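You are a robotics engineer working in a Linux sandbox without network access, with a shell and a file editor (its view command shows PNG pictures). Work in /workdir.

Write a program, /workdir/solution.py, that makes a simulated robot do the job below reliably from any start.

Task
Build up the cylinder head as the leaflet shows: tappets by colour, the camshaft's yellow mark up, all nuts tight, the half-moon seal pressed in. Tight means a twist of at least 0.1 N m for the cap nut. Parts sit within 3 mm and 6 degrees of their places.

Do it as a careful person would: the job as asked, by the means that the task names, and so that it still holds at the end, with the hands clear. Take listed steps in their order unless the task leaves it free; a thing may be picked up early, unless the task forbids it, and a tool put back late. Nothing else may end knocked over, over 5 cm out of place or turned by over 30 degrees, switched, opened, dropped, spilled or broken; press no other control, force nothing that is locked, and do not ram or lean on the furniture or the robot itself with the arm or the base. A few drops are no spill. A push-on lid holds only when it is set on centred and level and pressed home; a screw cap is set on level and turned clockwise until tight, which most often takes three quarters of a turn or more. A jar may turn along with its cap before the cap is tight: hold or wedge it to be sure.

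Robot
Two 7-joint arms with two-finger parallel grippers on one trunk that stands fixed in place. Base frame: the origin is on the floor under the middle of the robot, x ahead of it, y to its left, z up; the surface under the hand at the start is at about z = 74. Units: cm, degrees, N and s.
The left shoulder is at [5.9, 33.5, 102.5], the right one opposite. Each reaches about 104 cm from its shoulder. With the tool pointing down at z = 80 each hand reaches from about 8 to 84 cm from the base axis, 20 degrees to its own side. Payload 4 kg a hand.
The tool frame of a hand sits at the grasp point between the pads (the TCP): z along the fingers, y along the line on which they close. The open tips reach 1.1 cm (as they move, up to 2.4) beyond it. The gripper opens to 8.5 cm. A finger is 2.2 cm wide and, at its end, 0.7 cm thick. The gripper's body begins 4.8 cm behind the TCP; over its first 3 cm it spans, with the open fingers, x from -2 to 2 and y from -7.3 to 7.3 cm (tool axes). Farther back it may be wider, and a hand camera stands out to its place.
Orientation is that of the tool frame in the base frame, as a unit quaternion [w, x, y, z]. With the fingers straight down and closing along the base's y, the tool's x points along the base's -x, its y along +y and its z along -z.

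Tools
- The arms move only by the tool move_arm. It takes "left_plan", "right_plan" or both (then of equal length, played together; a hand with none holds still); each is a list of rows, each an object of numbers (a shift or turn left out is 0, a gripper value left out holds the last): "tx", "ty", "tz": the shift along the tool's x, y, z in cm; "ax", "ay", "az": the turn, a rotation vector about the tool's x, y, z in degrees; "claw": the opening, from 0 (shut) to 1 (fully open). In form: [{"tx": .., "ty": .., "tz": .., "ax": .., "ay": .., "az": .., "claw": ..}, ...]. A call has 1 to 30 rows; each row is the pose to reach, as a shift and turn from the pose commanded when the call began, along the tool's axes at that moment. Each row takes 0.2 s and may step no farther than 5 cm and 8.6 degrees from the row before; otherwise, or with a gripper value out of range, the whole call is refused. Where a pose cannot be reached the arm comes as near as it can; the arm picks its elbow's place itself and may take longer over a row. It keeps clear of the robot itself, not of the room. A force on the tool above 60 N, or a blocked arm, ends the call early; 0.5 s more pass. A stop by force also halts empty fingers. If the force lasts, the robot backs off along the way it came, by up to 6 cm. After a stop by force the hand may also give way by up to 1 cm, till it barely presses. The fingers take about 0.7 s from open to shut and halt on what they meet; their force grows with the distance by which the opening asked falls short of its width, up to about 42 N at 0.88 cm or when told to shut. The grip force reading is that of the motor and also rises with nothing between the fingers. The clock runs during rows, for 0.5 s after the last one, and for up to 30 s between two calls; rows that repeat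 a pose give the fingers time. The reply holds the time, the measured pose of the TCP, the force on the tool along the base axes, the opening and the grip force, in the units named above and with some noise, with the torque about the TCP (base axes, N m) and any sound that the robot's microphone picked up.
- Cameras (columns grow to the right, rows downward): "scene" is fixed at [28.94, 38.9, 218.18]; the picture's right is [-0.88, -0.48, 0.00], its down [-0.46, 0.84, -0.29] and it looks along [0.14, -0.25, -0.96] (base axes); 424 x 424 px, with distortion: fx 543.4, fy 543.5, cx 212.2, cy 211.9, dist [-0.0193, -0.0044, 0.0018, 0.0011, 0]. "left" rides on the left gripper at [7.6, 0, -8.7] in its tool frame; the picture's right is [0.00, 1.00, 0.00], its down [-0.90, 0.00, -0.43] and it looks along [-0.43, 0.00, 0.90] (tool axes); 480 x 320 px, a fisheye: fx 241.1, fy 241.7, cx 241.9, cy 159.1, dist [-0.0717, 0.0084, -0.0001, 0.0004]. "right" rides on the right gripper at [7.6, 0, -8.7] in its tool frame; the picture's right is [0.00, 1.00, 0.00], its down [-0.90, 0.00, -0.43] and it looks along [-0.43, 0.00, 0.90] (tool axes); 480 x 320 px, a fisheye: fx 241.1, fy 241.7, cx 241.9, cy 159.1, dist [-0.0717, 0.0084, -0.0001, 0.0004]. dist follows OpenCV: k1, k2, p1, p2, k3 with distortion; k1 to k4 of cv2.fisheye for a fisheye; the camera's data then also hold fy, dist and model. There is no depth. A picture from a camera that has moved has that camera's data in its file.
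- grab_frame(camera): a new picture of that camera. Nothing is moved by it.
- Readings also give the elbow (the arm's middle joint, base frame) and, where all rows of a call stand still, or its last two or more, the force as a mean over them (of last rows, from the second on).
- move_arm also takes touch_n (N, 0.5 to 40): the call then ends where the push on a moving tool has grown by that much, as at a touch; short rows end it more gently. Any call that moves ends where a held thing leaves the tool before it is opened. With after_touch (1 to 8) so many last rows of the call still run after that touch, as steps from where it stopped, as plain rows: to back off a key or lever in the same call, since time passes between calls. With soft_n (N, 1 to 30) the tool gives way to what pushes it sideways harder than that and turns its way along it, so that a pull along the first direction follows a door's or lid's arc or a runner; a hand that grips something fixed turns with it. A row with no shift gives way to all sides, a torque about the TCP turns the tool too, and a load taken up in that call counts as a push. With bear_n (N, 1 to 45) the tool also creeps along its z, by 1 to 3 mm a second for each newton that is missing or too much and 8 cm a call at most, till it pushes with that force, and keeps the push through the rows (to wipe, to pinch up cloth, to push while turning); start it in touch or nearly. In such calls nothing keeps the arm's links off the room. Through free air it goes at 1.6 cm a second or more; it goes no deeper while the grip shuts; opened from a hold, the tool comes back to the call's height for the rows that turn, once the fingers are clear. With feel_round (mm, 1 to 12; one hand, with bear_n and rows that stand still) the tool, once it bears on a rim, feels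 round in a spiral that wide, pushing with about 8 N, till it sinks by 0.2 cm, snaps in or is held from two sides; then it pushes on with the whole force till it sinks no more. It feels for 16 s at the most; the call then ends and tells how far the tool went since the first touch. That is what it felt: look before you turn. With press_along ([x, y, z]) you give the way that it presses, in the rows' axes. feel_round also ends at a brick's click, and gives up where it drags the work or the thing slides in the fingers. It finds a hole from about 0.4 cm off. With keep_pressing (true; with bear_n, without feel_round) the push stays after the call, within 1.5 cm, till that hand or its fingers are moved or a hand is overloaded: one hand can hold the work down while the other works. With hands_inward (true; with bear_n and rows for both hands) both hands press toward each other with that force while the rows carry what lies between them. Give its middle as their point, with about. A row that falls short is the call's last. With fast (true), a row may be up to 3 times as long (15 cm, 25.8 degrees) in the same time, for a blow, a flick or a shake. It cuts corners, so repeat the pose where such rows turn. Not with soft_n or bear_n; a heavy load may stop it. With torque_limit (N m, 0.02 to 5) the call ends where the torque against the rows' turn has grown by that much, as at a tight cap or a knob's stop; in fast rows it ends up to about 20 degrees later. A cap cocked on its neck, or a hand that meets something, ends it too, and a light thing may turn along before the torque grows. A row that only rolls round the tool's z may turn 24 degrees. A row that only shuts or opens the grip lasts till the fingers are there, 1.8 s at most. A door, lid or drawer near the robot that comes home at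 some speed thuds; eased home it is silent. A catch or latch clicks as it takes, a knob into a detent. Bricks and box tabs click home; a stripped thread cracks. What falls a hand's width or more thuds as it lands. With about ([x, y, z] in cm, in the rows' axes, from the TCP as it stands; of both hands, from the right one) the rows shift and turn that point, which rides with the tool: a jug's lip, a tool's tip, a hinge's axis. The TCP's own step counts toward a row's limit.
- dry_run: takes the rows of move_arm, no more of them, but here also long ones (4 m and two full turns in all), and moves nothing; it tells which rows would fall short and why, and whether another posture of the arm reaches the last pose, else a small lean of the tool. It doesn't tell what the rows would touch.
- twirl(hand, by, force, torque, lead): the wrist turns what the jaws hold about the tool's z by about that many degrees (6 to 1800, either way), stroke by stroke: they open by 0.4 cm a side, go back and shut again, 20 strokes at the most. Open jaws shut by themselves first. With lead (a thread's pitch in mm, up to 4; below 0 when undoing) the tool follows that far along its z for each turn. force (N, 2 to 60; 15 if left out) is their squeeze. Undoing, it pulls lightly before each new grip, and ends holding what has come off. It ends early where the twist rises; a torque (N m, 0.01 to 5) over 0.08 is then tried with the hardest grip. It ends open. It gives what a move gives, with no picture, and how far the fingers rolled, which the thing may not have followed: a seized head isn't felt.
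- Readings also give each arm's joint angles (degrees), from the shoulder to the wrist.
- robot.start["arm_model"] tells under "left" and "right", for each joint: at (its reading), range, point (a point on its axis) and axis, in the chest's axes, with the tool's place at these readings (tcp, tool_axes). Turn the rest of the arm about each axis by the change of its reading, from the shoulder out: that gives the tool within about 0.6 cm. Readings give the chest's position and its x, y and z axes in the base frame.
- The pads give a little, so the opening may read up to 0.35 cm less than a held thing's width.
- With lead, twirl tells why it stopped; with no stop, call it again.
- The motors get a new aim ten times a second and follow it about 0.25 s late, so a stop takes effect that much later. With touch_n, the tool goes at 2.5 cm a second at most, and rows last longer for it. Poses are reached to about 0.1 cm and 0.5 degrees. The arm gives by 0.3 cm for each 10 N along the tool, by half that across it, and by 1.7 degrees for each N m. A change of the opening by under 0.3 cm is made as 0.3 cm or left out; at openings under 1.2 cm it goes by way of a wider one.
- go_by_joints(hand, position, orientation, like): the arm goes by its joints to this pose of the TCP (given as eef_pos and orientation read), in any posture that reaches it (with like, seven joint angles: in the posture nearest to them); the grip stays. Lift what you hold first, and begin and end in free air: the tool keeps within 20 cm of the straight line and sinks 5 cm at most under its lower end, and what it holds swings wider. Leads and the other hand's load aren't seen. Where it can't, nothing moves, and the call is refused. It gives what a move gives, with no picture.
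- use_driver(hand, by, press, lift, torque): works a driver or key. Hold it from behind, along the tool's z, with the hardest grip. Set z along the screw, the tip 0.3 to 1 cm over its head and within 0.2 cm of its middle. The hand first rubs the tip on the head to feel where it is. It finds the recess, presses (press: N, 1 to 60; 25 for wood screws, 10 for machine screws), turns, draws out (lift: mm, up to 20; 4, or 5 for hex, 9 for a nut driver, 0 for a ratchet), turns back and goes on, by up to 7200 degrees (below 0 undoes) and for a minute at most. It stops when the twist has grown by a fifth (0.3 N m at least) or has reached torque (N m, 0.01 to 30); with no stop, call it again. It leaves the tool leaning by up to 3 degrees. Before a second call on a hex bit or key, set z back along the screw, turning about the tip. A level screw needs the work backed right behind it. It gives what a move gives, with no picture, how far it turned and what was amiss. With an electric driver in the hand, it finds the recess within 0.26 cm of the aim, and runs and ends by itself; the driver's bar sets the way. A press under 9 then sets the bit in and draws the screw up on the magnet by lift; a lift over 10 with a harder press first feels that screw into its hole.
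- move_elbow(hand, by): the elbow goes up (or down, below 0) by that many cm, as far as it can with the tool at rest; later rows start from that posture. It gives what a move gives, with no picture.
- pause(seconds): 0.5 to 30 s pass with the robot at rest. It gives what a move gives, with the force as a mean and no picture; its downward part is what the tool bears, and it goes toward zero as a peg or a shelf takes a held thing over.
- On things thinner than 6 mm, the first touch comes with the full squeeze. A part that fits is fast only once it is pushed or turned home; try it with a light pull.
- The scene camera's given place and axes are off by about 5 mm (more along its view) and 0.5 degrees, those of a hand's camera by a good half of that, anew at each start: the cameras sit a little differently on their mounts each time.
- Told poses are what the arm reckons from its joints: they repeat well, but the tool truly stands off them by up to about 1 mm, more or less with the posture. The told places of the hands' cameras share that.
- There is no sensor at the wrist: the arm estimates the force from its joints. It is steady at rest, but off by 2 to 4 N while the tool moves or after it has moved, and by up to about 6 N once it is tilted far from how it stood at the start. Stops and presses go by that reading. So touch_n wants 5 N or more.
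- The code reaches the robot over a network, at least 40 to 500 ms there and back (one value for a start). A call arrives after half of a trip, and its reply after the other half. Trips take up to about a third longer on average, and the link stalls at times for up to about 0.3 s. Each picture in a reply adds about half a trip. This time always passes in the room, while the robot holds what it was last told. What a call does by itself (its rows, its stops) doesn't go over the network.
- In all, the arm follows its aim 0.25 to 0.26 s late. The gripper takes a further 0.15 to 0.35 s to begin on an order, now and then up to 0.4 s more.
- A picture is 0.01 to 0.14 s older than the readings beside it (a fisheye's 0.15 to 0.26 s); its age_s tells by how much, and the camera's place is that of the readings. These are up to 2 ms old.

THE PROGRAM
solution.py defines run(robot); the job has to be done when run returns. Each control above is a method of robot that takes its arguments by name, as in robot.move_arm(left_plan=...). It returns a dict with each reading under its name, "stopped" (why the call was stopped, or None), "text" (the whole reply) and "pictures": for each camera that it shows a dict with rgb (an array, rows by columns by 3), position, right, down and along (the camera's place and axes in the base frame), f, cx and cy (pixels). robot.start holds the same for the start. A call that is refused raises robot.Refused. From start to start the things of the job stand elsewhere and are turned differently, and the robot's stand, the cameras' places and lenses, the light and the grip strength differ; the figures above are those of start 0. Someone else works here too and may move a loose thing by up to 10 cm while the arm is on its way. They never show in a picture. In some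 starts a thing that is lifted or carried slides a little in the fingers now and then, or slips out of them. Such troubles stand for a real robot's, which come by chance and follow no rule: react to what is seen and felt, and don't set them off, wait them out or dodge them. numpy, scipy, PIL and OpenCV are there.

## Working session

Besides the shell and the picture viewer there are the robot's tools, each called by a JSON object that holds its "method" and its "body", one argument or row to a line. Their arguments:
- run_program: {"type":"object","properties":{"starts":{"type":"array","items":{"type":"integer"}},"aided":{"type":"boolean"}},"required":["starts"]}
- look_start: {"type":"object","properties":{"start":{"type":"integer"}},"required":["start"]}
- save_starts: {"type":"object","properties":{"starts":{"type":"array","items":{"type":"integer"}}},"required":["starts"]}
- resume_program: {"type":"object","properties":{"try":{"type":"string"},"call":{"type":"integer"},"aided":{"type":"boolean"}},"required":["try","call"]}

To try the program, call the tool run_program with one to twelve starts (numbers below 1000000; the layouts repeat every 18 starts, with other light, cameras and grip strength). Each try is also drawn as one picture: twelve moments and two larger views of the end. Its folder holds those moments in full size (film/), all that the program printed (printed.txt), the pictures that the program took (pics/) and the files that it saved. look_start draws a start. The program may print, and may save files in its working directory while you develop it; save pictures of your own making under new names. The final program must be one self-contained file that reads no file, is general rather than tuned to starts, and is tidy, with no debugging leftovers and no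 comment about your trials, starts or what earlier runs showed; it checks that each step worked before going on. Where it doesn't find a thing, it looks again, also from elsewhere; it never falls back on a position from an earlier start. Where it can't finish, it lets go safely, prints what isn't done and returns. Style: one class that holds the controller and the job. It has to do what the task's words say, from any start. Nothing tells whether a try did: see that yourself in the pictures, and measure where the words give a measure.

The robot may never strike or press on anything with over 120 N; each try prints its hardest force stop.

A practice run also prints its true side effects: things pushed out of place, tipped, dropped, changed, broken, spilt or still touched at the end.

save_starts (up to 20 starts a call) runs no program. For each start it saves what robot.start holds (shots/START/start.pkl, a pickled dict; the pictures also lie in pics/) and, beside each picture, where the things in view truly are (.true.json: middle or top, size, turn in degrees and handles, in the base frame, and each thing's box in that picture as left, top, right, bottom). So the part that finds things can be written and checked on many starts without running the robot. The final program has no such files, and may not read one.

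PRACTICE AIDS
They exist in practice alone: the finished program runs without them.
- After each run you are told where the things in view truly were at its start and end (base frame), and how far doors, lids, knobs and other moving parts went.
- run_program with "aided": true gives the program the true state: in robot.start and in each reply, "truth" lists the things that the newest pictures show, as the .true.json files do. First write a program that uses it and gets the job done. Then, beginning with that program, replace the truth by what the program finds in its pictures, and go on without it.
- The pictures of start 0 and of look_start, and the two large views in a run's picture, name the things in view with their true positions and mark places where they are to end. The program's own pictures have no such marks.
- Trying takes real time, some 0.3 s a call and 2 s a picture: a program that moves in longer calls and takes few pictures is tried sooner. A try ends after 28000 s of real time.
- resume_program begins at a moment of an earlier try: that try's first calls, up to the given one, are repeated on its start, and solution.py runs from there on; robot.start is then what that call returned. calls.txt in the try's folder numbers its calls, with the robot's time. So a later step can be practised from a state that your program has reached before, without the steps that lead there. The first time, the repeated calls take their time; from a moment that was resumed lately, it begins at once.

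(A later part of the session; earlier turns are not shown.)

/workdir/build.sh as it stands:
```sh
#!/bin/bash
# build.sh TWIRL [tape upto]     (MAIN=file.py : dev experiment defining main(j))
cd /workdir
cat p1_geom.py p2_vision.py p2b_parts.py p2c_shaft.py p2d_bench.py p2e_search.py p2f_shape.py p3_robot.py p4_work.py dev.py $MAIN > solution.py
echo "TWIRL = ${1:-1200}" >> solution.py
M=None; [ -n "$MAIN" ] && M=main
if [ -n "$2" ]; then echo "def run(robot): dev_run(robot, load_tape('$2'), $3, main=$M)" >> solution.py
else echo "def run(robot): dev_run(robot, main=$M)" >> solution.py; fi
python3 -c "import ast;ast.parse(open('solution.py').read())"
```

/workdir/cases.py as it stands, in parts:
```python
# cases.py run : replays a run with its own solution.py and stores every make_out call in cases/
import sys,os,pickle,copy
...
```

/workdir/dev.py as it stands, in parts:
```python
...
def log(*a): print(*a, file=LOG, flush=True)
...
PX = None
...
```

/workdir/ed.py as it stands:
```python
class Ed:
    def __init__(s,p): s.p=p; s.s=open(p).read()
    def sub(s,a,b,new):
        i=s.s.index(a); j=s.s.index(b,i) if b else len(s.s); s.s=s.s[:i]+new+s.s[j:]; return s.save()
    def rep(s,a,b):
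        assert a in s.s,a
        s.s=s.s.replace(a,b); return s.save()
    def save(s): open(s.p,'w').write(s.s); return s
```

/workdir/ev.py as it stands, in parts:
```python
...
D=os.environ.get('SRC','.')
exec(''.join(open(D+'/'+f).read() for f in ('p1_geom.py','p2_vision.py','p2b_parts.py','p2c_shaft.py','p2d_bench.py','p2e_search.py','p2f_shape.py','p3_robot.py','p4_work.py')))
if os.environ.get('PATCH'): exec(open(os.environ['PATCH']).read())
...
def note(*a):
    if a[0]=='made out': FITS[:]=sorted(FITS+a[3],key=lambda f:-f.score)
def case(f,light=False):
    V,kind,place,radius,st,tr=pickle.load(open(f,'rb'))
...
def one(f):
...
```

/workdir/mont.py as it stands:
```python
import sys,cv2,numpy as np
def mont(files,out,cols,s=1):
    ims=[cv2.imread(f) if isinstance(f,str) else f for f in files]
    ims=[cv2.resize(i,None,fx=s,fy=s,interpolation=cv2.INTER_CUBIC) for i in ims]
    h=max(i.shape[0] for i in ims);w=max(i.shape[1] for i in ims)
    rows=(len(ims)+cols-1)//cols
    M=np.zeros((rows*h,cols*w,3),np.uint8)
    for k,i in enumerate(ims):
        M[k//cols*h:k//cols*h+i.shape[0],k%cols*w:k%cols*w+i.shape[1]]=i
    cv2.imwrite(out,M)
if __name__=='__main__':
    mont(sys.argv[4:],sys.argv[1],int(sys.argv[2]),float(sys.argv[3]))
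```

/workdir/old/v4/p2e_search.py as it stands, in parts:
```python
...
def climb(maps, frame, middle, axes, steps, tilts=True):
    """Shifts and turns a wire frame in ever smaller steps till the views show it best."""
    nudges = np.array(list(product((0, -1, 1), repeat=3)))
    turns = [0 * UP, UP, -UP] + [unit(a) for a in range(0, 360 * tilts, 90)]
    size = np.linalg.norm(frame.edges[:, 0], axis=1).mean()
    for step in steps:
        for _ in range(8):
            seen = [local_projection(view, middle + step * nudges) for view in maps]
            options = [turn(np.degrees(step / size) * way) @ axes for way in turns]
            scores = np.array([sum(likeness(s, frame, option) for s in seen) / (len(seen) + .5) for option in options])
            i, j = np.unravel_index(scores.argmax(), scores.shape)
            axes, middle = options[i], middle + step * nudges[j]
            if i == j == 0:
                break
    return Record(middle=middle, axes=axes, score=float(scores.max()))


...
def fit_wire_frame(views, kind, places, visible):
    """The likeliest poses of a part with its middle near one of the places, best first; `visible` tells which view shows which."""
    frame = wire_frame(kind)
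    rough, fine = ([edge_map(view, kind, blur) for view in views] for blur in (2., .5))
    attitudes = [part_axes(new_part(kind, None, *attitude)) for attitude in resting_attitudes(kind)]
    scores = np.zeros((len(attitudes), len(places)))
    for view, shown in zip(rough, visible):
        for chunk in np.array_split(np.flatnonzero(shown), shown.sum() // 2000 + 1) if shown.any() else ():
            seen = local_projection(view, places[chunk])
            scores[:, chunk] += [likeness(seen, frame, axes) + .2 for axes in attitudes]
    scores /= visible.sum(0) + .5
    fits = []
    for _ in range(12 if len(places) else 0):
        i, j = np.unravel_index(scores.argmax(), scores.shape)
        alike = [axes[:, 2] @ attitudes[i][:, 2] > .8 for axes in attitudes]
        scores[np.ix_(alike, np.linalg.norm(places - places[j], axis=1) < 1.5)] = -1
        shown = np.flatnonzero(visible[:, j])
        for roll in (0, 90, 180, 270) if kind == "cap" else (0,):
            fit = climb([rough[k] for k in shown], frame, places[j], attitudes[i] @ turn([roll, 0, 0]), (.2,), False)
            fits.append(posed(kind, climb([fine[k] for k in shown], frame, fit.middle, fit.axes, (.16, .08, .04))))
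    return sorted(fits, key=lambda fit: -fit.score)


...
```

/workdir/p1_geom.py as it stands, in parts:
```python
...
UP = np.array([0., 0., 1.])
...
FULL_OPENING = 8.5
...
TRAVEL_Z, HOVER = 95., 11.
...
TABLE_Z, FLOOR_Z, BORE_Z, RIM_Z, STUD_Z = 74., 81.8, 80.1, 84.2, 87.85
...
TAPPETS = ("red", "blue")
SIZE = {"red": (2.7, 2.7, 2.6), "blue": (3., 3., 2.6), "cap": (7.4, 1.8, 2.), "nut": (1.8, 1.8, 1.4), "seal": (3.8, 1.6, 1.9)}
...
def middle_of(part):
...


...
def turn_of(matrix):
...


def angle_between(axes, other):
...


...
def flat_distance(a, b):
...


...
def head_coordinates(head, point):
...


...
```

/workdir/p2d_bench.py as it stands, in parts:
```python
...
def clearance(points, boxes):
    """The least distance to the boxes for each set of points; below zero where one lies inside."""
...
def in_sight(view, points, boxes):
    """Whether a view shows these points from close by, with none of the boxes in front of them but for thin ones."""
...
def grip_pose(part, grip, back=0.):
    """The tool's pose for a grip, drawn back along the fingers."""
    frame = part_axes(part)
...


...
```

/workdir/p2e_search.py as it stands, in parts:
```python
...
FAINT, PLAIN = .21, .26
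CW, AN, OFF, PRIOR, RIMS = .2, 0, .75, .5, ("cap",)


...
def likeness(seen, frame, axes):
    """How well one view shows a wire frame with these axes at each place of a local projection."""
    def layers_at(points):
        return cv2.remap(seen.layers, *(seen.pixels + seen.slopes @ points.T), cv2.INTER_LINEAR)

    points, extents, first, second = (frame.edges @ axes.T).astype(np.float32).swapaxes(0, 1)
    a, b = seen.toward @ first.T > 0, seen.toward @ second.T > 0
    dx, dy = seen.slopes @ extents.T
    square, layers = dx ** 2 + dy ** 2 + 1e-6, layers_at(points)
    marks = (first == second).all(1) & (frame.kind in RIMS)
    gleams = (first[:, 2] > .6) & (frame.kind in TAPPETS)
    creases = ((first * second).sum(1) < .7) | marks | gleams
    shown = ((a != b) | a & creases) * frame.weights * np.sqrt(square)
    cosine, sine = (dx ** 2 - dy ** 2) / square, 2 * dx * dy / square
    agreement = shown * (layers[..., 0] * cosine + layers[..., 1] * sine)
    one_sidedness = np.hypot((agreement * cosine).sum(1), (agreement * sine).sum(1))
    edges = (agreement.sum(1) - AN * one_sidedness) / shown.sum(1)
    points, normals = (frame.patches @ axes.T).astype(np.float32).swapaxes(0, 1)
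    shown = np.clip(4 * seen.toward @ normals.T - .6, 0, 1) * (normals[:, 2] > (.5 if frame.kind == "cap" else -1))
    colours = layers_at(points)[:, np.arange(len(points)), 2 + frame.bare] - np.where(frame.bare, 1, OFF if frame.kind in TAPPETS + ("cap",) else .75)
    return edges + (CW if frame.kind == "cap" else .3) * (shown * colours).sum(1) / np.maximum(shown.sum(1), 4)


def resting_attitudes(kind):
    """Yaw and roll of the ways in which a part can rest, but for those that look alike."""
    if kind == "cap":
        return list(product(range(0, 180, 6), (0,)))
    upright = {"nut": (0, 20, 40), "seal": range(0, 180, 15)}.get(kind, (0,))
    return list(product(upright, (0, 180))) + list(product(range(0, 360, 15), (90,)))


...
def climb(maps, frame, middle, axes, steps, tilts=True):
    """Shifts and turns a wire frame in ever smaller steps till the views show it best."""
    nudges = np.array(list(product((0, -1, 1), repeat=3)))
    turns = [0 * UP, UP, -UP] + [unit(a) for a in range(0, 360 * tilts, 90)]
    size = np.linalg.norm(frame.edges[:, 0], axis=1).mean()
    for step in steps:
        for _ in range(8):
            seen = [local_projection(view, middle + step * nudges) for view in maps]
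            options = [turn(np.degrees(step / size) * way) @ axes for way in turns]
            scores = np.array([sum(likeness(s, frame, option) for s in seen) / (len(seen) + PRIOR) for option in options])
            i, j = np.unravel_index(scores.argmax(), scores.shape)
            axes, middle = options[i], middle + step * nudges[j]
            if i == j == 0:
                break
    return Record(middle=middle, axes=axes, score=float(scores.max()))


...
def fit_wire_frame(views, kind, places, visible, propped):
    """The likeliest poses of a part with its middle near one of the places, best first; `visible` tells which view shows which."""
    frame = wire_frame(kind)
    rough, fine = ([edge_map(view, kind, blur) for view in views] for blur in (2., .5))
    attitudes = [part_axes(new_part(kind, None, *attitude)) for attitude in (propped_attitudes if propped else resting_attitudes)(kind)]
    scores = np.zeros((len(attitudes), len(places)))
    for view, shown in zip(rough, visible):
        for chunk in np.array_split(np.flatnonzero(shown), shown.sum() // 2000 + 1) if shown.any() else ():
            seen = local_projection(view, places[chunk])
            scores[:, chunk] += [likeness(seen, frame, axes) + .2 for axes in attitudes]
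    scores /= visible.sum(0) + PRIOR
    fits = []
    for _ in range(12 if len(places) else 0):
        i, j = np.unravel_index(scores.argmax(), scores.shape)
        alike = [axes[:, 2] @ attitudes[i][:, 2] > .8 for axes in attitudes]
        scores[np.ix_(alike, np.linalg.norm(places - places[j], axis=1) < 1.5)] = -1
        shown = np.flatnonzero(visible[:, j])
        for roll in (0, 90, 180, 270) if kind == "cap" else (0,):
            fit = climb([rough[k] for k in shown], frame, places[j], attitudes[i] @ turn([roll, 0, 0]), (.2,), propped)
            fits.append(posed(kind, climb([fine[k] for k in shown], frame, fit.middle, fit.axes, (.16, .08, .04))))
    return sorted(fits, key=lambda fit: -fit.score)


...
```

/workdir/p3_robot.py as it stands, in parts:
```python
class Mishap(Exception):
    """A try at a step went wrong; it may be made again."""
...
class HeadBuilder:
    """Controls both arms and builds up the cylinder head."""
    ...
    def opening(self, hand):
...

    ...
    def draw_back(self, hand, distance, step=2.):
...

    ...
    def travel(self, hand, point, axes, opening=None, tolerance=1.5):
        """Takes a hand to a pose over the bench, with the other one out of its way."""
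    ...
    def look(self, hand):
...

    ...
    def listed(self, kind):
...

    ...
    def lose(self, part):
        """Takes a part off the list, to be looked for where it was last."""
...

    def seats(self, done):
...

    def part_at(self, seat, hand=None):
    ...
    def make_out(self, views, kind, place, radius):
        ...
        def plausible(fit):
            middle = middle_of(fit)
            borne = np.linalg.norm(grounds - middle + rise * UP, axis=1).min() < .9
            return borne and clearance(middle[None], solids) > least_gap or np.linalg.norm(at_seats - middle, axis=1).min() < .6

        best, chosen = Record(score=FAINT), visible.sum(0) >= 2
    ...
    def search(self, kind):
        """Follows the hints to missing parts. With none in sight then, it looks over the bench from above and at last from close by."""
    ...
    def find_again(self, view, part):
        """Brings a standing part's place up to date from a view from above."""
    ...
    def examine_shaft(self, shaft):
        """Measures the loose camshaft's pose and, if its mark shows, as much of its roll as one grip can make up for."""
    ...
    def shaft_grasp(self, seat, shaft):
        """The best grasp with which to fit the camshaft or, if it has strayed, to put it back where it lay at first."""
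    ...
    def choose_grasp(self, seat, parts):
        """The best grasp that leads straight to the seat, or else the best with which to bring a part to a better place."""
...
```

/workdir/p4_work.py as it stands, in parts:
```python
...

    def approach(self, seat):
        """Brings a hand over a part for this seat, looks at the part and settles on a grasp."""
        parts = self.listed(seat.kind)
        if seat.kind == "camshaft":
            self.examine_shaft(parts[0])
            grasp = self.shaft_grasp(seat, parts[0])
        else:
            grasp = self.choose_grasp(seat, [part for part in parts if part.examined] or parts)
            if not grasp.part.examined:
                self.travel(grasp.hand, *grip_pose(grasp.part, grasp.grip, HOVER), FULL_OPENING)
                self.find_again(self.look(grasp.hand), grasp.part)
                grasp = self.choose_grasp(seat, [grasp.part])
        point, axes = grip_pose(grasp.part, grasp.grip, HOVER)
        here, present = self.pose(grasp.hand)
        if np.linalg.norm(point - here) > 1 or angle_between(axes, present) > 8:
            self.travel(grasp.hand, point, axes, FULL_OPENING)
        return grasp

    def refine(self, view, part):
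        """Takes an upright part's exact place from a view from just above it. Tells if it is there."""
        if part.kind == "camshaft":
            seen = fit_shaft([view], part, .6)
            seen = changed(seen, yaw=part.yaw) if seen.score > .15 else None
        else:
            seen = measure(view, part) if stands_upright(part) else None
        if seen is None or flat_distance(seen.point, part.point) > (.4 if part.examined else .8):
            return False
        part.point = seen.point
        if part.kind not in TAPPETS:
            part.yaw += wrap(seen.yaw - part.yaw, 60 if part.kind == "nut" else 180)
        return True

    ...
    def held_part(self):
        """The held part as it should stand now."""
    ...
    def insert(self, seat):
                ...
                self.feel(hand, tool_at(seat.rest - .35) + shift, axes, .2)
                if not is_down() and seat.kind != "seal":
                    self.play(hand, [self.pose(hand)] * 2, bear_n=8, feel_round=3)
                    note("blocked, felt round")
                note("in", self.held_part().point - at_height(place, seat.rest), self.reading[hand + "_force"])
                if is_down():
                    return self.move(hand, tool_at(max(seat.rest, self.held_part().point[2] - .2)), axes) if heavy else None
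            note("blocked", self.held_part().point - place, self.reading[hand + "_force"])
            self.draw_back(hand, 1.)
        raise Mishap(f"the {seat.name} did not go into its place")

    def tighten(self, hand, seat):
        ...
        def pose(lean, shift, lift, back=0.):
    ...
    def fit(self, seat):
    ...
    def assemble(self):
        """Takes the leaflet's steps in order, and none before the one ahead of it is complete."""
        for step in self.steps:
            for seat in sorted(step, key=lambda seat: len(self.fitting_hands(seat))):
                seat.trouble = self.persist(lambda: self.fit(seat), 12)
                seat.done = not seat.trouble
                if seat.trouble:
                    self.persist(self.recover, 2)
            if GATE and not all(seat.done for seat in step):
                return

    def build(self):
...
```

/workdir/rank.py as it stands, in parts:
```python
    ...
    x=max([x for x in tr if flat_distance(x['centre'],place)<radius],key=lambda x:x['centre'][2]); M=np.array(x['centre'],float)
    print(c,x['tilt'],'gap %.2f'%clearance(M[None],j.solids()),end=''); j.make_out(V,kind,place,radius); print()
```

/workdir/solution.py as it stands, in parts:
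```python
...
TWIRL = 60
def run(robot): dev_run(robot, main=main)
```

```bash
cd /workdir && mkdir -p old/v5 && cp p*.py old/v5/ && python3 - <<'E'
from ed import Ed
e=Ed('p2e_search.py')
e.rep('CW, AN, OFF, PRIOR, RIMS = .2, 0, .75, .5, ("cap",)\n','')
e.sub('    marks = (first == second)','def resting_attitudes','''    marks = (first == second).all(1) & (frame.kind == "cap")
    gleams = (first[:, 2] > .6) & (frame.kind in TAPPETS)
    creases = ((first * second).sum(1) < .7) | marks | gleams
    shown = ((a != b) | a & creases) * frame.weights * np.sqrt(square)
    edges = (shown * (layers[..., 0] * (dx ** 2 - dy ** 2) + layers[..., 1] * 2 * dx * dy) / square).sum(1) / shown.sum(1)
    weight, usual, least_rise = (.2, .55, .5) if frame.kind == "cap" else (.3, .75, -1)
    points, normals = (frame.patches @ axes.T).astype(np.float32).swapaxes(0, 1)
    shown = np.clip(4 * seen.toward @ normals.T - .6, 0, 1) * (normals[:, 2] > least_rise)
    colours = layers_at(points)[:, np.arange(len(points)), 2 + frame.bare] - np.where(frame.bare, 1, usual)
    return edges + weight * (shown * colours).sum(1) / np.maximum(shown.sum(1), 4)


''')
e.rep('(len(seen) + PRIOR)','(len(seen) + .5)').rep('visible.sum(0) + PRIOR','visible.sum(0) + .5')
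e=Ed('p3_robot.py')
e.rep('''            borne = np.linalg.norm(grounds - middle + rise * UP, axis=1).min() < .9
            return borne and clearance(middle[None], solids) > least_gap or np.linalg.norm(at_seats - middle, axis=1).min() < .6
''','''            borne = np.linalg.norm(grounds - middle + rise * UP, axis=1).min() < .9 and clearance(middle[None], solids) > least_gap
            empty_bore = kind in TAPPETS and abs(fit.roll) > 135 and BORE_Z < middle[2] < FLOOR_Z + .6
            return (borne or np.linalg.norm(at_seats - middle, axis=1).min() < .6) and not empty_bore
''')
E
export OMP_NUM_THREADS=1; (timeout 3000 python3 ev.py in,out,none,far cap > v/ev_cap.txt 2>&1; timeout 3000 python3 ev.py none,far red blue > v/ev_tap.txt 2>&1) & sleep 1; cat p2_vision.py p2b_parts.py p2c_shaft.py
```

```text
# ---------------------------------------------------------------- colours and shapes

# Hue range, least saturation and greatest saturation of each colour.
COLOURS = {"red": (-20, 8, .28, 1), "blue": (205, 245, .28, 1), "orange": (8, 24, .58, 1),
           "wood": (22, 38, .25, .65), "brass": (39, 66, .22, 1)}


def colour_mask(rgb, colour):
    low, high, weakest, strongest = COLOURS[colour]
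    hue, saturation, value = cv2.split(cv2.cvtColor(np.clip(rgb, 1, None), cv2.COLOR_RGB2HSV))
    return ((hue - low) % 360 < high - low) & (saturation >= weakest) & (saturation <= strongest) & (value > 40)


def strength(rgb, colour):
    """A linear measure that is high on the colour and about zero on grey."""
    weights = {"red": (1, -.5, -.5), "orange": (1, -.3, -.7), "blue": (-.6, -.4, 1), "brass": (.5, .5, -1),
               "yellow": (.5, .5, -1), "dark": (-1 / 3,) * 3, "light": (1 / 3,) * 3}[colour]
    return rgb @ np.array(weights, np.float32)


def blobs(plan, mask, least, most):
    """The patches of a mask with an area in this range: middle, length, width and direction of each."""
    count, labels, stats, _ = cv2.connectedComponentsWithStats((mask & plan.valid).astype(np.uint8))
    found = []
    for label in range(1, count):
        area = stats[label, cv2.CC_STAT_AREA] / plan.scale ** 2
        if least <= area <= most:
            points = plan.points[labels == label]
            spread, directions = np.linalg.eigh(np.cov(points[:, :2].T))
            width, length = np.sqrt(12 * np.abs(spread))
            found.append(Record(point=points.mean(0), area=area, length=length, width=width,
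                                yaw=bearing(directions[:, 1]), points=points))
    return found


def steepest_falls(profiles):
    """Where each row falls fastest, as a fractional index, and by how much per sample."""
    fall = -gaussian_filter1d(profiles, 1., axis=1, order=1, mode="nearest")
    peak = fall[:, 1:-1].argmax(1) + 1
    before, at, after = (fall[np.arange(len(fall)), peak + k] for k in (-1, 0, 1))
    return peak + np.clip((after - before) / (2 * np.maximum(2 * at - before - after, 1e-6)), -1, 1), at


def fit_circle(view, centre, radius, colour):
    """Fits a level disc of this colour near `centre`; `support` is the share of its rim that agrees."""
    centre = np.array(centre, float)
    spokes = np.array([unit(a) for a in np.arange(0, 360, 7.5)])
    model = np.c_[spokes[:, :2], np.ones(len(spokes))]
    pixel = np.linalg.norm(centre - view.place) / view.focal[0]
    for reach in (.75, .55, .4, .4):
        radii = radius * np.linspace(1 - reach, 1 + reach, 21)
        profiles = strength(sample(view, centre + spokes[:, None] * radii[:, None]), colour)
        index, fall = steepest_falls(profiles)
        edge = np.interp(index, np.arange(len(radii)), radii)
        strong = fall > max(.3 * np.percentile(fall, 75), .3)
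        weights = strong + 1e-6
        for tolerance in (2, 1, .6, .4, .4):
            fit = np.linalg.lstsq(model * weights[:, None], edge * weights, rcond=None)[0]
            error = edge - model @ fit
            weights = strong / (1 + (error / (tolerance * pixel)) ** 2) + 1e-6
        centre[:2] += np.clip(fit[:2], -radius, radius)
    return Record(point=centre, radius=fit[2], support=float(np.mean(strong & (np.abs(error) < .6 * pixel))),
                  contrast=float(np.median(profiles[:, :4].mean(1) - profiles[:, -4:].mean(1))))


# ---------------------------------------------------------------- the head

def find_head(views):
    """The head's rough pose from the row of red and blue dots on its floor, or None."""
    dots = []
    for view in views:
        plan = plan_view(view, np.array([55., 0., FLOOR_Z]), 42, 8)
        for colour in ("red", "blue"):
            dots += [(colour, b.point) for b in blobs(plan, colour_mask(plan.rgb, colour), .2, 1.6)]
    if len(dots) < 4:
        return None
    points = np.array([point for _, point in dots])
    alike = np.array([[colour == wanted for colour, _ in dots] for _, wanted in BORES])
    best, best_score = None, 0
    for a, b in product(range(len(dots)), repeat=2):
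        span, yaw = flat_distance(points[a], points[b]), wrap(bearing(points[b] - points[a]) - 90)
        if span < 8 or abs(yaw) > 60:
            continue
        for i, j in combinations(range(len(BORES)), 2):
            if alike[i, a] and alike[j, b] and abs(BORES[j][0] - BORES[i][0] - span) < .7:
                middle = at_height((points[a] + points[b]) / 2, 0)
                head = Record(origin=middle - (BORES[i][0] + BORES[j][0]) / 2 * unit(yaw + 90) - DOT_V * unit(yaw), yaw=yaw)
                gaps = np.linalg.norm(dot_places(head)[:, None] - points, axis=2)
                match = np.where(alike, np.clip(1.3 - gaps, 0, .8), 0)
                score = match.max(1).sum() + .1 * match.sum()
                if score > best_score and (match.max(1) > .4).sum() >= 5:
                    best, best_score = head, score
    return best


def dot_places(head):
    return np.array([on_head(head, u, DOT_V, FLOOR_Z) for u, _ in BORES])


def see_dots(view, head):
    """The floor dots that a view shows whole, as (number, pixel)."""
    seen = []
    for number, place in enumerate(dot_places(head)):
        if not in_picture(view, place, 12):
            continue
        colour = BORES[number][1]
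        plan = plan_view(view, place, 2.5, 16)
        blur = .02 + .55 * np.linalg.norm(place - view.place) / view.focal[0]
        for blob in blobs(plan, colour_mask(plan.rgb, colour), .3, 1.6):
            dot = fit_circle(view, blob.point, DOT_RADIUS, colour)
            if dot.support > .85 and -blur < dot.radius - DOT_RADIUS < .05 and flat_distance(dot.point, place) < 2:
                seen.append((number, project(view, dot.point)))
    return seen


def fit_mount(sightings, head):
    """The camera's error of mounting and the head's pose that best explain the dots in several views."""
    def errors(x):
        places = dot_places(Record(origin=at_height(x[6:8], 0), yaw=x[8]))
        misses = [project(remounted(view, x[:6]), places[[n for n, _ in dots]]) - [pixel for _, pixel in dots]
                  for view, dots in sightings if dots]
        return np.r_[np.concatenate(misses).ravel(), x[:3] * 1., x[3:6] * 1.]

    fit = least_squares(errors, np.r_[np.zeros(6), head.origin[:2], head.yaw], loss="soft_l1", f_scale=.4)
    return fit.x[:6], Record(origin=at_height(fit.x[6:8], 0), yaw=fit.x[8]), float(np.sqrt(np.mean(fit.fun[:-6] ** 2)))


def colour_balance(picture):
    """Gains that make the grey bench and metal, which fill most of a picture, come out neutral."""
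    rgb = picture["rgb"][20:230, 100:380].reshape(-1, 3).astype(float) + 1
    light = rgb.mean(1)
    dim = rgb[(light > 25) & (light <= max(np.percentile(light, 60), 40))]
    return 1 / np.median(dim / dim.mean(1, keepdims=True), axis=0)



# ---------------------------------------------------------------- loose parts

def disc(plan, diameter):
    return cv2.getStructuringElement(cv2.MORPH_ELLIPSE, (int(diameter * plan.scale) | 1,) * 2)


def closed(plan, image, diameter):
    return cv2.morphologyEx(image.astype(np.float32), cv2.MORPH_CLOSE, disc(plan, diameter))


def spot_caps(view, plan):
    """Caps show as two black holes in a bright bar."""
    light = strength(plan.rgb, "light")
    holes = [b.point for b in blobs(plan, light < .55 * closed(plan, light, 1.5) - 12, .12, 1.3) if b.length < 1.7]
    found = []
    for a, b in combinations(holes, 2):
        if abs(flat_distance(a, b) - 2 * STUD_V) < .45:
            yaw = bearing(b - a)
            along = np.linspace(a, b, 9)[2:-2]
            left, bar, right = (np.median(strength(sample(view, along[None] + side * unit(yaw + 90)), "light"))
                                for side in (-1.45, 0, 1.45))
            if bar > 1.25 * max(left, right) or bar > 1.6 * min(left, right) and bar > 1.05 * max(left, right):
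                found.append(Record(point=(a + b) / 2, yaw=yaw))
    return found


def spot(view, plan, kind):
    """What looks like a part of this kind in a plan view, each with its point and yaw."""
    if kind == "cap":
        return spot_caps(view, plan)
    if kind == "nut":
        mask = closed(plan, colour_mask(plan.rgb, "brass"), 1.1) > .5
        return [b for b in blobs(plan, mask, 1.2, 5.5) if b.width > 1.1 and b.length < 3.6]
    if kind == "seal":
        return [b for b in blobs(plan, colour_mask(plan.rgb, "orange"), 2.5, 12) if b.length < 5.5]
    return [b for b in blobs(plan, colour_mask(plan.rgb, kind), 2, 6) if b.length < 1.5 * b.width]


def measure_tappet(view, part):
    top = fit_circle(view, part.point, DISC_RADIUS[part.kind], part.kind)
    size = top.radius / DISC_RADIUS[part.kind]
    if top.support > .7 and abs(size - 1) < .15 and top.contrast > 8:
        return Record(point=top.point, yaw=part.yaw, size=size)


def measure_hole(view, point, kind):
    """Fits the black hole of a cap or nut that lies within a centimetre of this point."""
    plan = plan_view(view, point, 1.9, 20)
    light = strength(plan.rgb, "light")
    depth = gaussian_filter(closed(plan, light, 1.3) - light, 4)
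    pits = (depth == cv2.dilate(depth, disc(plan, .6))) & (np.linalg.norm(plan.points - point, axis=2) < 1.1)
    holes = [fit_circle(view, pit, HOLE_RADIUS[kind], "dark") for pit in plan.points[pits][np.argsort(-depth[pits])[:3]]]
    holes = [hole for hole in holes if hole.support > .7 and abs(hole.radius - HOLE_RADIUS[kind]) < .1 and hole.contrast > 8]
    return max(holes, key=lambda hole: hole.support + hole.contrast / 200, default=None)


def measure_cap(view, part):
    holes = [measure_hole(view, part.point + side * STUD_V * unit(part.yaw), "cap") for side in (-1, 1)]
    if all(holes):
        a, b = (hole.point for hole in holes)
        size = flat_distance(a, b) / (2 * STUD_V)
        if abs(size - 1) < .1:
            return Record(point=(a + b) / 2, yaw=bearing(b - a), size=size)


def measure_nut(view, part):
    """The yaw is that of a corner of the hexagon."""
    hole = measure_hole(view, part.point, "nut")
    if hole:
        angles = np.arange(0, 360, 5)
        ring = np.array([[hole.point + radius * unit(a) for a in angles] for radius in (.74, .8, .86, .92)])
        wave = strength(sample(view, ring), "light").sum(0) @ np.exp(6j * np.radians(angles))
        return Record(point=hole.point, yaw=np.degrees(np.angle(wave)) / 6, size=hole.radius / HOLE_RADIUS["nut"])


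def edge_offsets(view, points, way, colour, reach=.5):
    """How far from each point, along `way`, a colour ends, and how sharply."""
    steps = np.linspace(-reach, reach, 21)
    index, fall = steepest_falls(strength(sample(view, np.asarray(points)[:, None] + steps[:, None] * way), colour))
    return np.interp(index, np.arange(len(steps)), steps), fall


def measure_held_nut(view, part):
    """Between the fingers a nut's hole shows badly, so this goes by its top's far corner and its flange's near edge."""
    toward = unit(part.yaw + 60 * round(wrap(bearing(view.place - part.point) - part.yaw) / 60))
    sideways = np.outer((-.15, 0, .15), np.cross(UP, toward))
    far, far_fall = edge_offsets(view, part.point - .71 * toward + sideways, -toward, "brass")
    near, near_fall = edge_offsets(view, part.point + .87 * toward - 1.35 * UP + sideways, toward, "brass")
    if min(np.median(far_fall), np.median(near_fall)) > 1:
        far, near = np.median(far), np.median(near)
        return Record(point=part.point + (near - far) / 2 * toward, yaw=part.yaw, size=1 + (near + far) / 2.4)


def measure_seal(view, part):
    """Goes by the long edge of the seal's top that is farther from the camera, as its belly shows on the near side."""
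    length, width, _ = SIZE["seal"]
    point, yaw = part.point, part.yaw
    for reach in (1., .6, .3):
        along, across = unit(yaw), unit(yaw + 90)
        away = -across if (view.place - point) @ across > 0 else across
        stations = np.linspace(-1.3, 1.3, 9)
        offsets, fall = edge_offsets(view, point + width / 2 * away + np.outer(stations, along), away, "orange", reach)
        slope, shift = np.polyfit(stations, offsets, 1, w=fall.clip(.01))
        point, yaw = point + shift * away, yaw + np.degrees(np.arctan(slope)) * (away @ across)
        ends = [edge_offsets(view, [point + .65 * away + side * length / 2 * unit(yaw)], side * unit(yaw), "orange", reach)[0][0]
                for side in (-1, 1)]
        point = point + (ends[1] - ends[0]) / 2 * unit(yaw)
    size = 1 + sum(ends) / length
    if np.median(fall) > 1.5 and np.std(offsets) < .06 and abs(size - 1) < .12:
        return Record(point=point, yaw=yaw, size=size)


def measure(view, part):
    """The exact place and yaw of a part that stands near its point, and how large it looks there; or None."""
    return {"cap": measure_cap, "nut": measure_nut, "seal": measure_seal}.get(part.kind, measure_tappet)(view, part)


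def match_sights(sights, lowest, highest):
    """Points between two heights at which several views see a thing; sights are (view, thing seen)."""
    if len(sights) < 2:
        return []
    heights = np.arange(lowest, highest + .1, .25)
    tracks = np.array([slide_to_height(view, np.tile(seen.point, (len(heights), 1)), heights) for view, seen in sights])
    unused, found = np.ones(len(sights), bool), []
    while unused.sum() >= 2:
        gaps = np.linalg.norm(tracks[:, None] - tracks[None], axis=3)
        agreement = np.clip(1 - gaps / .7, 0, None) * (unused[:, None] & unused)[..., None]
        first, level = np.unravel_index(agreement.sum(1).argmax(), agreement.shape[1:])
        group = [sights[k] for k in np.flatnonzero(agreement[first, :, level])]
        unused &= gaps[first, :, level] > 1.1
        if len(group) < 2:
            break
        if max(flat_distance(a.place, b.place) for (a, _), (b, _) in combinations(group, 2)) > 6:
            point = crossing([(view.place, seen.point) for view, seen in group])
            _, steepest = min(group, key=lambda sight: flat_distance(sight[0].place, point))
            if lowest < point[2] < highest:
                found.append(Record(point=point, yaw=steepest.yaw, votes=len(group)))
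    return found


# ---------------------------------------------------------------- the camshaft

def shaft_axes(shaft):
    """Along the shaft toward its flange, level across it, and upward."""
    across = unit(shaft.yaw + 90)
    along = turn(-shaft.pitch * across) @ unit(shaft.yaw)
    return along, across, np.cross(along, across)


def shaft_outline(view, shaft, shifts):
    """How plainly both edges of the bare shaft show, for each station along it and each shift sideways."""
    along, across, _ = shaft_axes(shaft)
    stations = shaft.point + SHAFT_BARE[:, None] * along
    normal = np.cross(along, shaft.point - view.place)
    normal /= np.linalg.norm(normal)
    offsets = np.arange(shifts[0] - 1.9, shifts[-1] + 1.9, .05)
    strip = np.log(np.clip(sample(view, stations[:, None] + offsets[:, None] * normal), 0, None) + 20)
    edges = np.linalg.norm(gaussian_filter1d(strip, 1.5, axis=1, order=1), axis=2)
    edges = edges / (edges + .06) * in_picture(view, stations)[:, None]
    left, right, far_left, far_right = (np.array([np.interp(shifts * (normal @ across) + d, offsets, row) for row in edges])
                                        for d in (-SHAFT_RADIUS, SHAFT_RADIUS, -1.6, 1.6))
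    return np.sqrt(left * right) - .25 * (far_left + far_right)


def fit_shaft(views, shaft, reach):
    """The shaft moved sideways onto its outline in views from above, with a score for how plain that is."""
    shifts = np.arange(-reach, reach + .01, .025)
    share = (SHAFT_BARE - SHAFT_TIP) / (SHAFT_MARK - SHAFT_TIP)
    at_tip, at_flange = np.indices((len(shifts),) * 2)
    picks = np.rint(at_tip[..., None] * (1 - share) + at_flange[..., None] * share).astype(int)
    outline = np.mean([shaft_outline(view, shaft, shifts) for view in views], axis=0)
    lines = gaussian_filter(outline[np.arange(len(share)), picks].mean(2), 1.5)
    best = np.unravel_index(lines.argmax(), lines.shape)
    slope, shift = np.polyfit([SHAFT_TIP, SHAFT_MARK], shifts[list(best)], 1)
    return changed(shaft, point=shaft.point + shift * unit(shaft.yaw + 90), yaw=shaft.yaw + np.degrees(slope), score=lines[best])


def fit_mark(views, shaft):
    """The roll of the yellow mark about the shaft's axis and its shift along it, or None if it isn't seen."""
    along, across, upward = shaft_axes(shaft)
    bar = [(u, w, FLANGE_RADIUS) for u in np.linspace(-.5, .5, 7) for w in np.linspace(-.35, .35, 5)]
    bar += [(-.55, w, r) for r in np.linspace(1.3, 2.2, 3) for w in np.linspace(-.35, .35, 5)]
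    bar = np.array(bar) @ [along, across, upward]
    roll, shift = 0., 0.
    for rolls, shifts in ((np.arange(-108, 109, 6), np.arange(-1.5, 1.6, .25)), (np.arange(-9, 9.1, .5), np.arange(-.4, .41, .025))):
        rolled = np.array([bar @ turn((roll + r) * along).T for r in rolls])
        points = shaft.point + rolled[:, None] + (SHAFT_MARK + shift + shifts)[:, None, None] * along
        points = points.reshape(-1, len(bar), 3)
        yellow = 0
        for view in views:
            rgb = sample(view, points)
            yellow = yellow + (np.clip(strength(rgb, "yellow") / np.maximum(rgb[..., 0], 60) - .2, 0, 1) * in_picture(view, points)).mean(1)
        yellow = gaussian_filter(yellow.reshape(len(rolls), len(shifts)), 1.)
        i, j = np.unravel_index(yellow.argmax(), yellow.shape)
        roll, shift = roll + rolls[i], shift + shifts[j]
    return Record(roll=roll, shift=shift, score=yellow[i, j] / len(views)) if yellow[i, j] > .08 else None
```

```bash
cd /workdir && python3 - <<'E'
from ed import Ed
e=Ed('p4_work.py')
e.sub('    def approach(self, seat):','    def refine(','''    def hover_over(self, grasp):
        point, axes = grip_pose(grasp.part, grasp.grip, HOVER)
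        here, present = self.pose(grasp.hand)
        try:
            if np.linalg.norm(point - here) > 1 or angle_between(axes, present) > 8 or self.opening(grasp.hand) < 8:
                self.travel(grasp.hand, point, axes, FULL_OPENING)
        except Mishap:
            grasp.part.failed.append(axes)
            raise

    def approach(self, seat):
        """Brings a hand over a part for this seat, looks at the part and settles on a grasp."""
        parts = self.listed(seat.kind)
        if seat.kind == "camshaft":
            self.examine_shaft(parts[0])
            grasp = self.shaft_grasp(seat, parts[0])
        else:
            grasp = self.choose_grasp(seat, [part for part in parts if part.examined] or parts)
            if not grasp.part.examined:
                self.hover_over(grasp)
                self.find_again(self.look(grasp.hand), grasp.part)
                grasp = self.choose_grasp(seat, [grasp.part])
        self.hover_over(grasp)
        return grasp

''')
e.rep('''            self.draw_back(hand, 1.)
        raise Mishap(f"the {seat.name} did not go''','''            self.draw_back(hand, 1.)
        self.lose(self.part_at(seat))
        raise Mishap(f"the {seat.name} did not go''')
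E
cat > x_over.py <<'E'

def main(j):
    rng = np.random.default_rng(int(j.robot.start['pictures']['left']['f'] * 1000))
    oldplay = j.play; oldins = j.insert; cur = []; dropped = set()
    for s in j.steps[3]: s.z = s.rest
    def insert(seat):
        if seat.name not in dropped and rng.random() < DROP[seat.kind]:
            cur[:] = [seat, rng.uniform(seat.entry + .5, 95)]
        dropped.add(seat.name)
        try: return oldins(seat)
        finally: cur.clear()
    j.insert = insert
    def play(hand, poses, opening=None, **o):
        if cur and j.held and hand == j.held.hand:
            seat, z = cur
            ks = [k for k, (p, a) in enumerate(poses) if flat_distance(p + a @ j.held.offset, j.part_at(seat).point) < .5 and (p + a @ j.held.offset)[2] < z]
            if ks:
                k = ks[0]; cur.clear()
                oldplay(hand, poses[:k], opening, **o); start, axes = j.pose(hand); rows = []
                for point, target in (poses[k:k + 2] + [poses[min(k + 1, len(poses) - 1)]]):
                    row = dict(zip(("tx", "ty", "tz", "ax", "ay", "az"), np.r_[axes.T @ (point - start), turn_of(axes.T @ target)].tolist())); rows.append(row)
                for row in rows: row['claw'] = min((j.held.opening + .6) / 8.5, 1)
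                j.reading = j.robot.move_arm(**{hand + '_plan': rows}); note('NOTE drop', seat.name, j.held_part().point[2])
                j.lose(j.held_part()); j.held = None
                raise Mishap('dropped')
        return oldplay(hand, poses, opening, **o)
    j.play = play
    oldmo = j.make_out
    def mo(views, kind, place, radius):
        r = oldmo(views, kind, place, radius)
        N = {'red': 'exhaust tappet', 'blue': 'inlet tappet', 'cap': 'bearing cap', 'nut': 'cap nut', 'seal': 'half-moon seal', 'camshaft': 'camshaft'}[kind]
        known = [middle_of(p) for p in j.listed(kind) + [j.part_at(s) for s in j.seats(True) if s.kind == kind]]
        tr = {tuple(t['centre']): t for e in PX.log[-14:] for t in e[2].get('truth', []) if t['name'] == N and all(np.linalg.norm(k - t['centre']) > .8 for k in known)}
        uv = lambda p: np.r_[head_coordinates(j.head, p), p[2]].round(1)
        note('TRUTH', [(uv(t['centre']), t['yaw'], t['tilt']) for t in tr.values()], r and (uv(middle_of(r)), round(r.yaw), round(r.roll), round(r.pitch), r.score))
        return r
    j.make_out = mo
    oldcomb = j.comb
    j.comb = lambda kind, places, least: oldcomb(kind, places[:5], least)
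    j.build()
DROP = dict(red=.6, blue=.6, cap=.7, nut=.5, seal=.9, camshaft=.8)
E
cat slips.py; cat brief.sh; cat v/ev_cap.txt
```

```text
import glob,os,re,sys,pickle,numpy as np
for d in sorted(glob.glob('runs/'+sys.argv[1]+'_start*')):
    if not os.path.exists(d+'/tape00.pkl'): continue
    L=open(d+'/log.txt').read()
    ox,oy,yaw=map(float,re.findall(r'fit_mount.*origin=\[([-\d.]+),([-\d.]+).*?yaw=([-\d.]+)',L)[-1]); c,s=np.cos(np.radians(yaw)),np.sin(np.radians(yaw))
    for n,what in re.findall(r'#(\d+) MISHAP the (\w+) has slipped',L):
        n=int(n)-1; nm,k,o=pickle.load(open(d+'/tape%02d.pkl'%(n//150),'rb'))[n%150]
        if nm!='move_arm': print(d[5:],n,what,nm); continue
        h='left' if 'left_plan' in k else 'right'; p=np.array(o[h+'_eef_pos'])
        print(d[5:].replace('_start','s'),what,round(-(p[0]-ox)*s+(p[1]-oy)*c),round((p[0]-ox)*c+(p[1]-oy)*s),round(p[2]),end=' | ')
#!/bin/bash
# brief.sh NNN : the notable lines of a batch
for d in /workdir/runs/$1_start*; do echo "== $(basename $d) $(tail -1 $d/log.txt) relays $(grep -c choose_spot $d/log.txt)"
grep -e MISHAP -e HOLD -e blocked -e '!! call' -e Error -e Trouble -e ' mark ' -e 'seal touch' -e NOTE $d/log.txt | grep -v -e 'torque asked' -e 'NOTE shaft' -e 'NOTE close' | sed -e 's/   */ /' | cut -c1-${2:-170} | head -${3:-14}; done
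```

```bash
cd /workdir && timeout 500 python3 slips.py '01[79]' | fold -w 200; echo; cat v/ev_cap.txt
```

```text
017s17 blue -24 -14 83 | 017s5 blue 25 -3 95 | 017s5 nut -21 2 95 | 017s6 blue 22 -2 95 | 017s6 blue 17 -8 88 | 017s6 camshaft 4 -16 85 | 017s6 cap -15 12 82 | 019s31 blue 27 -3 87 | 019s31 seal -16 0
 93 | 019s32 red 32 -3 85 | 019s32 cap -36 12 95 | 019s32 seal -49 -4 87 | 
```

```bash
cd /workdir && cat > final.py <<'E'
# final.py : writes the tidy solution.py
import re,ast,sys
s=''.join(open(f).read() for f in ('p1_geom.py','p2_vision.py','p2b_parts.py','p2c_shaft.py','p2d_bench.py','p2e_search.py','p2f_shape.py','p3_robot.py','p4_work.py'))
s=re.sub(r'(?m)^ *note\(.*\n','',s)
s=re.sub(r'(?m)^ *if TWIRL < 500:\n.*\n','',s)
s=re.sub(r'(?m)^ *touch = self.pose\(hand\)\[0\] - home\n','',s)
s=s.replace('if GATE and not','if not')
s=re.sub(r'\n{4,}','\n\n\n',s)
s+='\n\ndef run(robot):\n    HeadBuilder(robot).build()\n'
t=ast.parse(s)
for w in ('note','TWIRL','GATE','SHOW'): assert not re.search(r'\b'+w+r'\b',s),w
names=[n.name for n in ast.walk(t) if isinstance(n,(ast.FunctionDef,ast.ClassDef))]+[n.id for n in ast.walk(t) if isinstance(n,ast.Name) and n.id.isupper() and isinstance(n.ctx,ast.Store)]
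print('unused:',[n for n in names if len(re.findall(r'\b'+n+r'\b',s))<2])
import builtins
G={n.name for n in t.body if isinstance(n,(ast.FunctionDef,ast.ClassDef))}|{x.id for n in t.body if isinstance(n,ast.Assign) for x in ast.walk(n) if isinstance(x,ast.Name) and isinstance(x.ctx,ast.Store)}|{(a.asname or a.name) for n in t.body if isinstance(n,(ast.Import,ast.ImportFrom)) for a in n.names}|set(dir(builtins))
for f in [n for c in t.body for n in ([c] if isinstance(c,ast.FunctionDef) else c.body if isinstance(c,ast.ClassDef) else []) if isinstance(n,ast.FunctionDef)]:
    st={x.id for x in ast.walk(f) if isinstance(x,ast.Name) and isinstance(x.ctx,ast.Store)}|{x.arg for x in ast.walk(f) if isinstance(x,ast.arg)}|{x.name for x in ast.walk(f) if isinstance(x,(ast.FunctionDef,ast.ExceptHandler)) and x is not f and x.name}
    ld={x.id for x in ast.walk(f) if isinstance(x,ast.Name) and isinstance(x.ctx,ast.Load)}
    if st-ld-{'_','self'}: print('unused in',f.name,st-ld-{'_','self'})
    if ld-st-G: print('UNDEFINED in',f.name,ld-st-G)
print(len(s.split('\n')),'lines, longest',max(map(len,s.split('\n'))))
open(sys.argv[1] if len(sys.argv)>1 else 'solution.py','w').write(s)
E
python3 final.py v/final_try.py; cat v/ev_cap.txt; ps aux | grep ev.py | head -3; df -h /workdir | tail -1
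```

```text
unused: ['__init__']
2023 lines, longest 144
agent     8434  0.0  0.0   7696  3172 ?        S    08:21   0:00 timeout 3000 python3 ev.py in,out,none,far cap
/dev/vda        252G   13G   69G  16% /
```

```bash
cd /workdir && sleep 570; cat v/ev_cap.txt
```

```text
(no output)
```

```bash
cd /workdir && for i in $(seq 57); do [ -s v/ev_tap.txt ] && break; sleep 10; done; cat v/ev_cap.txt v/ev_tap.txt
```

```text
BAD 016s13_04922_cap (-17.4,-6.5,74.9)t90 d7 T0.00 e0.0 F0.25(-7.2,-1.6,84.2)t90 85s
BAD 021s10_01096_cap (8.3,4.6,84.6)t44 d4 T0.00 e0.0 F0.23(2.9,1.3,83.0)t113 70s
BAD 021s13_654_cap (-11.0,2.1,85.8)t85 d3 T0.00 e0.0 F0.21(-5.8,1.5,82.9)t122 80s
BAD 021s13_778_cap (-10.3,2.3,85.8)t96 d1 T0.00 e0.0 F0.28(-12.0,-6.8,81.3)t137 65s
BAD 021s14_01127_cap (-21.4,1.3,74.9)t90 d12 T0.00 e0.0 F0.19(-21.6,3.4,74.9)t89 65s
BAD 021s17_01641_cap (-2.4,15.5,74.9)t90 d4 T0.00 e0.0 F0.19(-2.6,5.6,82.3)t116 11s
BAD 021s17_01698_cap (18.6,-15.2,74.9)t90 d0 T0.00 e0.0 F0.15(9.3,-15.7,76.8)t114 10s
BAD 021s29_988_cap (17.5,-14.1,74.9)t90 d6 T0.00 e0.0 F0.20(14.7,-5.8,82.7)t109 24s
BAD 021s29_01043_cap (20.6,-16.4,74.9)t90 d0 T0.00 e0.0 F0.15(21.4,-14.3,74.9)t89 10s
BAD 021s2_01088_cap (-13.4,-3.1,84.3)t91 d5 T0.00 e0.0 F0.26(-13.0,-4.8,83.8)t90 72s
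ok 41 of 51 t31 21 22 22 25 27 28 29 32 32 32 33 33 34 34 34 35 36 36 37 37 38 38 38 38 38 39 40 40 40 41 41 43 | false 28 25 25 24 23 23 23 22 21 21 | margin 1 1 2 2 3 3 4 4 4 4
ok 10 of 10 t4 29 | false 22 19 17 17 17 16 15 15 12 9 | margin 7
```

```bash
cd /workdir && cat orc.py; export OMP_NUM_THREADS=1; timeout 300 python3 orc.py 021s17:1698
```

```text
from ev import *
from mont import mont
ims=[]
for c in sys.argv[1:]:
    f=glob.glob('cases/'+c.replace('s','_start',1).split(':')[0]+'_%05d_*'%int(c.split(':')[1]))[0]; j,V,kind,place,radius,tr=case(f)
    x=max([x for x in tr if flat_distance(x['centre'],place)<radius],key=lambda x:x['centre'][2]); m=np.array(x['centre'],float)
    frame=wire_frame(kind); V=[v for v in V if in_picture(v,m,12,True)]; rough,fine=([edge_map(v,kind,b) for v in V] for b in (2.,.5))
    A=Rotation.random(2500 if kind in('cap','seal') else 300,random_state=1).as_matrix(); A=[a for a in A if abs(np.degrees(np.arccos(a[2,2]))-x['tilt'])<20]
    seen=[local_projection(v,m[None]) for v in rough]; S=[sum(likeness(s,frame,a)[0] for s in seen) for a in A]
    fits=[climb(fine,frame,*(lambda r:(r.middle,r.axes))(climb(rough,frame,m,A[k],(.2,))),(.16,.08,.04)) for k in np.argsort(S)[::-1][:6]]
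    b=max(fits,key=lambda r:r.score); p=posed(kind,b)
    print(c,kind,'t',x['tilt'],'-> %.2f err %.2f tilt %d yaw %d roll %d pitch %d'%(b.score,np.linalg.norm(b.middle-m),tilt_of(p),wrap(p.yaw-j.head.yaw),p.roll,p.pitch),[round(float(likeness(local_projection(v,b.middle[None]),frame,b.axes)[0]),2) for v in fine])
    row=[]
    for v in V:
        w=50 if kind=='cap' else 25; s=90/w; px=np.rint(project(v,m)).astype(int); im=np.pad(v.rgb[...,::-1].astype(np.uint8),((99,99),(99,99),(0,0)))[px[1]+99-w:px[1]+99+w,px[0]+99-w:px[0]+99+w]
        im=cv2.resize(im,(180,180),interpolation=cv2.INTER_CUBIC)
        if os.environ.get('W'):
            for q in project(v,b.middle+frame.edges[:,0]@b.axes.T): cv2.circle(im,tuple(np.rint((q-px+w+.5)*s).astype(int).tolist()),1,(0,255,0),-1)
        row.append(im)
    ims+=(row+[np.zeros((180,180,3),np.uint8)]*6)[:6]
mont(ims,'v/m.png',6,1)
021s17:1698 cap t 90 -> 0.30 err 0.12 tilt 89 yaw 15 roll -90 pitch 0 [0.33, 0.29, 0.32, 0.6, 0.26, 0.16]
```

```bash
cd /workdir && export OMP_NUM_THREADS=1; cat > t16.py <<'E'
from ev import *
for c in sys.argv[1:]:
    f=glob.glob('cases/'+c.replace('s','_start',1).split(':')[0]+'_%05d_*'%int(c.split(':')[1]))[0]; j,V,kind,place,radius,tr=case(f)
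    x=max([x for x in tr if flat_distance(x['centre'],place)<radius],key=lambda x:x['centre'][2]); m=np.array(x['centre'],float)
    step = next(step for step in j.steps if any(seat.kind == kind for seat in step))
    solids = j.solids(but=[part for part in j.loose if part.kind in set(SIZE) - {seat.kind for seat in step}])
    print(c,'gap %.2f'%clearance(m[None],solids),[int(in_sight(v,m[None]+UP,solids)[0]) for v in V],[(p.kind,uv(j,p.point)) for p in j.loose+j.stuck if flat_distance(p.point,m)<5],one(f)[3][-50:])
E
timeout 500 python3 t16.py 021s17:1698 021s29:1043 021s17:1641
```

```text
021s17:1698 gap 8.59 [1, 1, 1, 1, 1, 1] [] 4.9)t90 d0 T0.00 e0.0 F0.15(9.3,-15.7,76.8)t114 8s
021s29:1043 gap 10.84 [1, 1, 1, 1, 1, 1] [] 4.9)t90 d0 T0.00 e0.0 F0.15(21.4,-14.3,74.9)t89 8s
021s17:1641 gap 7.21 [1, 1, 1, 1, 1, 1] [] 74.9)t90 d4 T0.00 e0.0 F0.19(-2.6,5.6,82.3)t116 8s
```

```bash
cd /workdir && export OMP_NUM_THREADS=1; sed -i 's/return list(product(range(0, 180, 6), (0,)))/return list(product(range(0, 180, 6), (0, 90)))/' p2e_search.py; timeout 500 python3 t16.py 021s17:1698 021s29:1043 021s17:1641 021s29:988 021s14:1127 016s13:4922
```

```text
021s17:1698 gap 8.59 [1, 1, 1, 1, 1, 1] [] 74.9)t90 d0 T0.30 e0.1 F0.14(25.5,-2.7,74.5)t89 5s
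021s29:1043 gap 10.84 [1, 1, 1, 1, 1, 1] [] 4.9)t90 d0 T0.33 e0.1 F0.15(21.4,-14.3,74.9)t89 5s
021s17:1641 gap 7.21 [1, 1, 1, 1, 1, 1] [] 74.9)t90 d4 T0.31 e0.1 F0.18(-1.3,13.4,74.6)t73 5s
021s29:988 gap 7.01 [1, 1, 1, 1, 1, 1] [] ,74.9)t90 d6 T0.32 e0.1 F0.16(10.6,1.2,84.2)t89 8s
021s14:1127 gap 5.36 [0, 0, 1, 1, 1, 1] [] 9)t90 d12 T0.36 e0.1 F0.15(-10.9,-2.4,82.3)t89 10s
016s13:4922 gap 1.42 [1, 0, 0, 0, 1, 1] [] .9)t90 d7 T0.30 e0.1 F0.15(-20.0,-8.7,74.9)t89 11s
```

```bash
cd /workdir && MAIN=x_over.py ./build.sh 60
```

```text
(no output)
```

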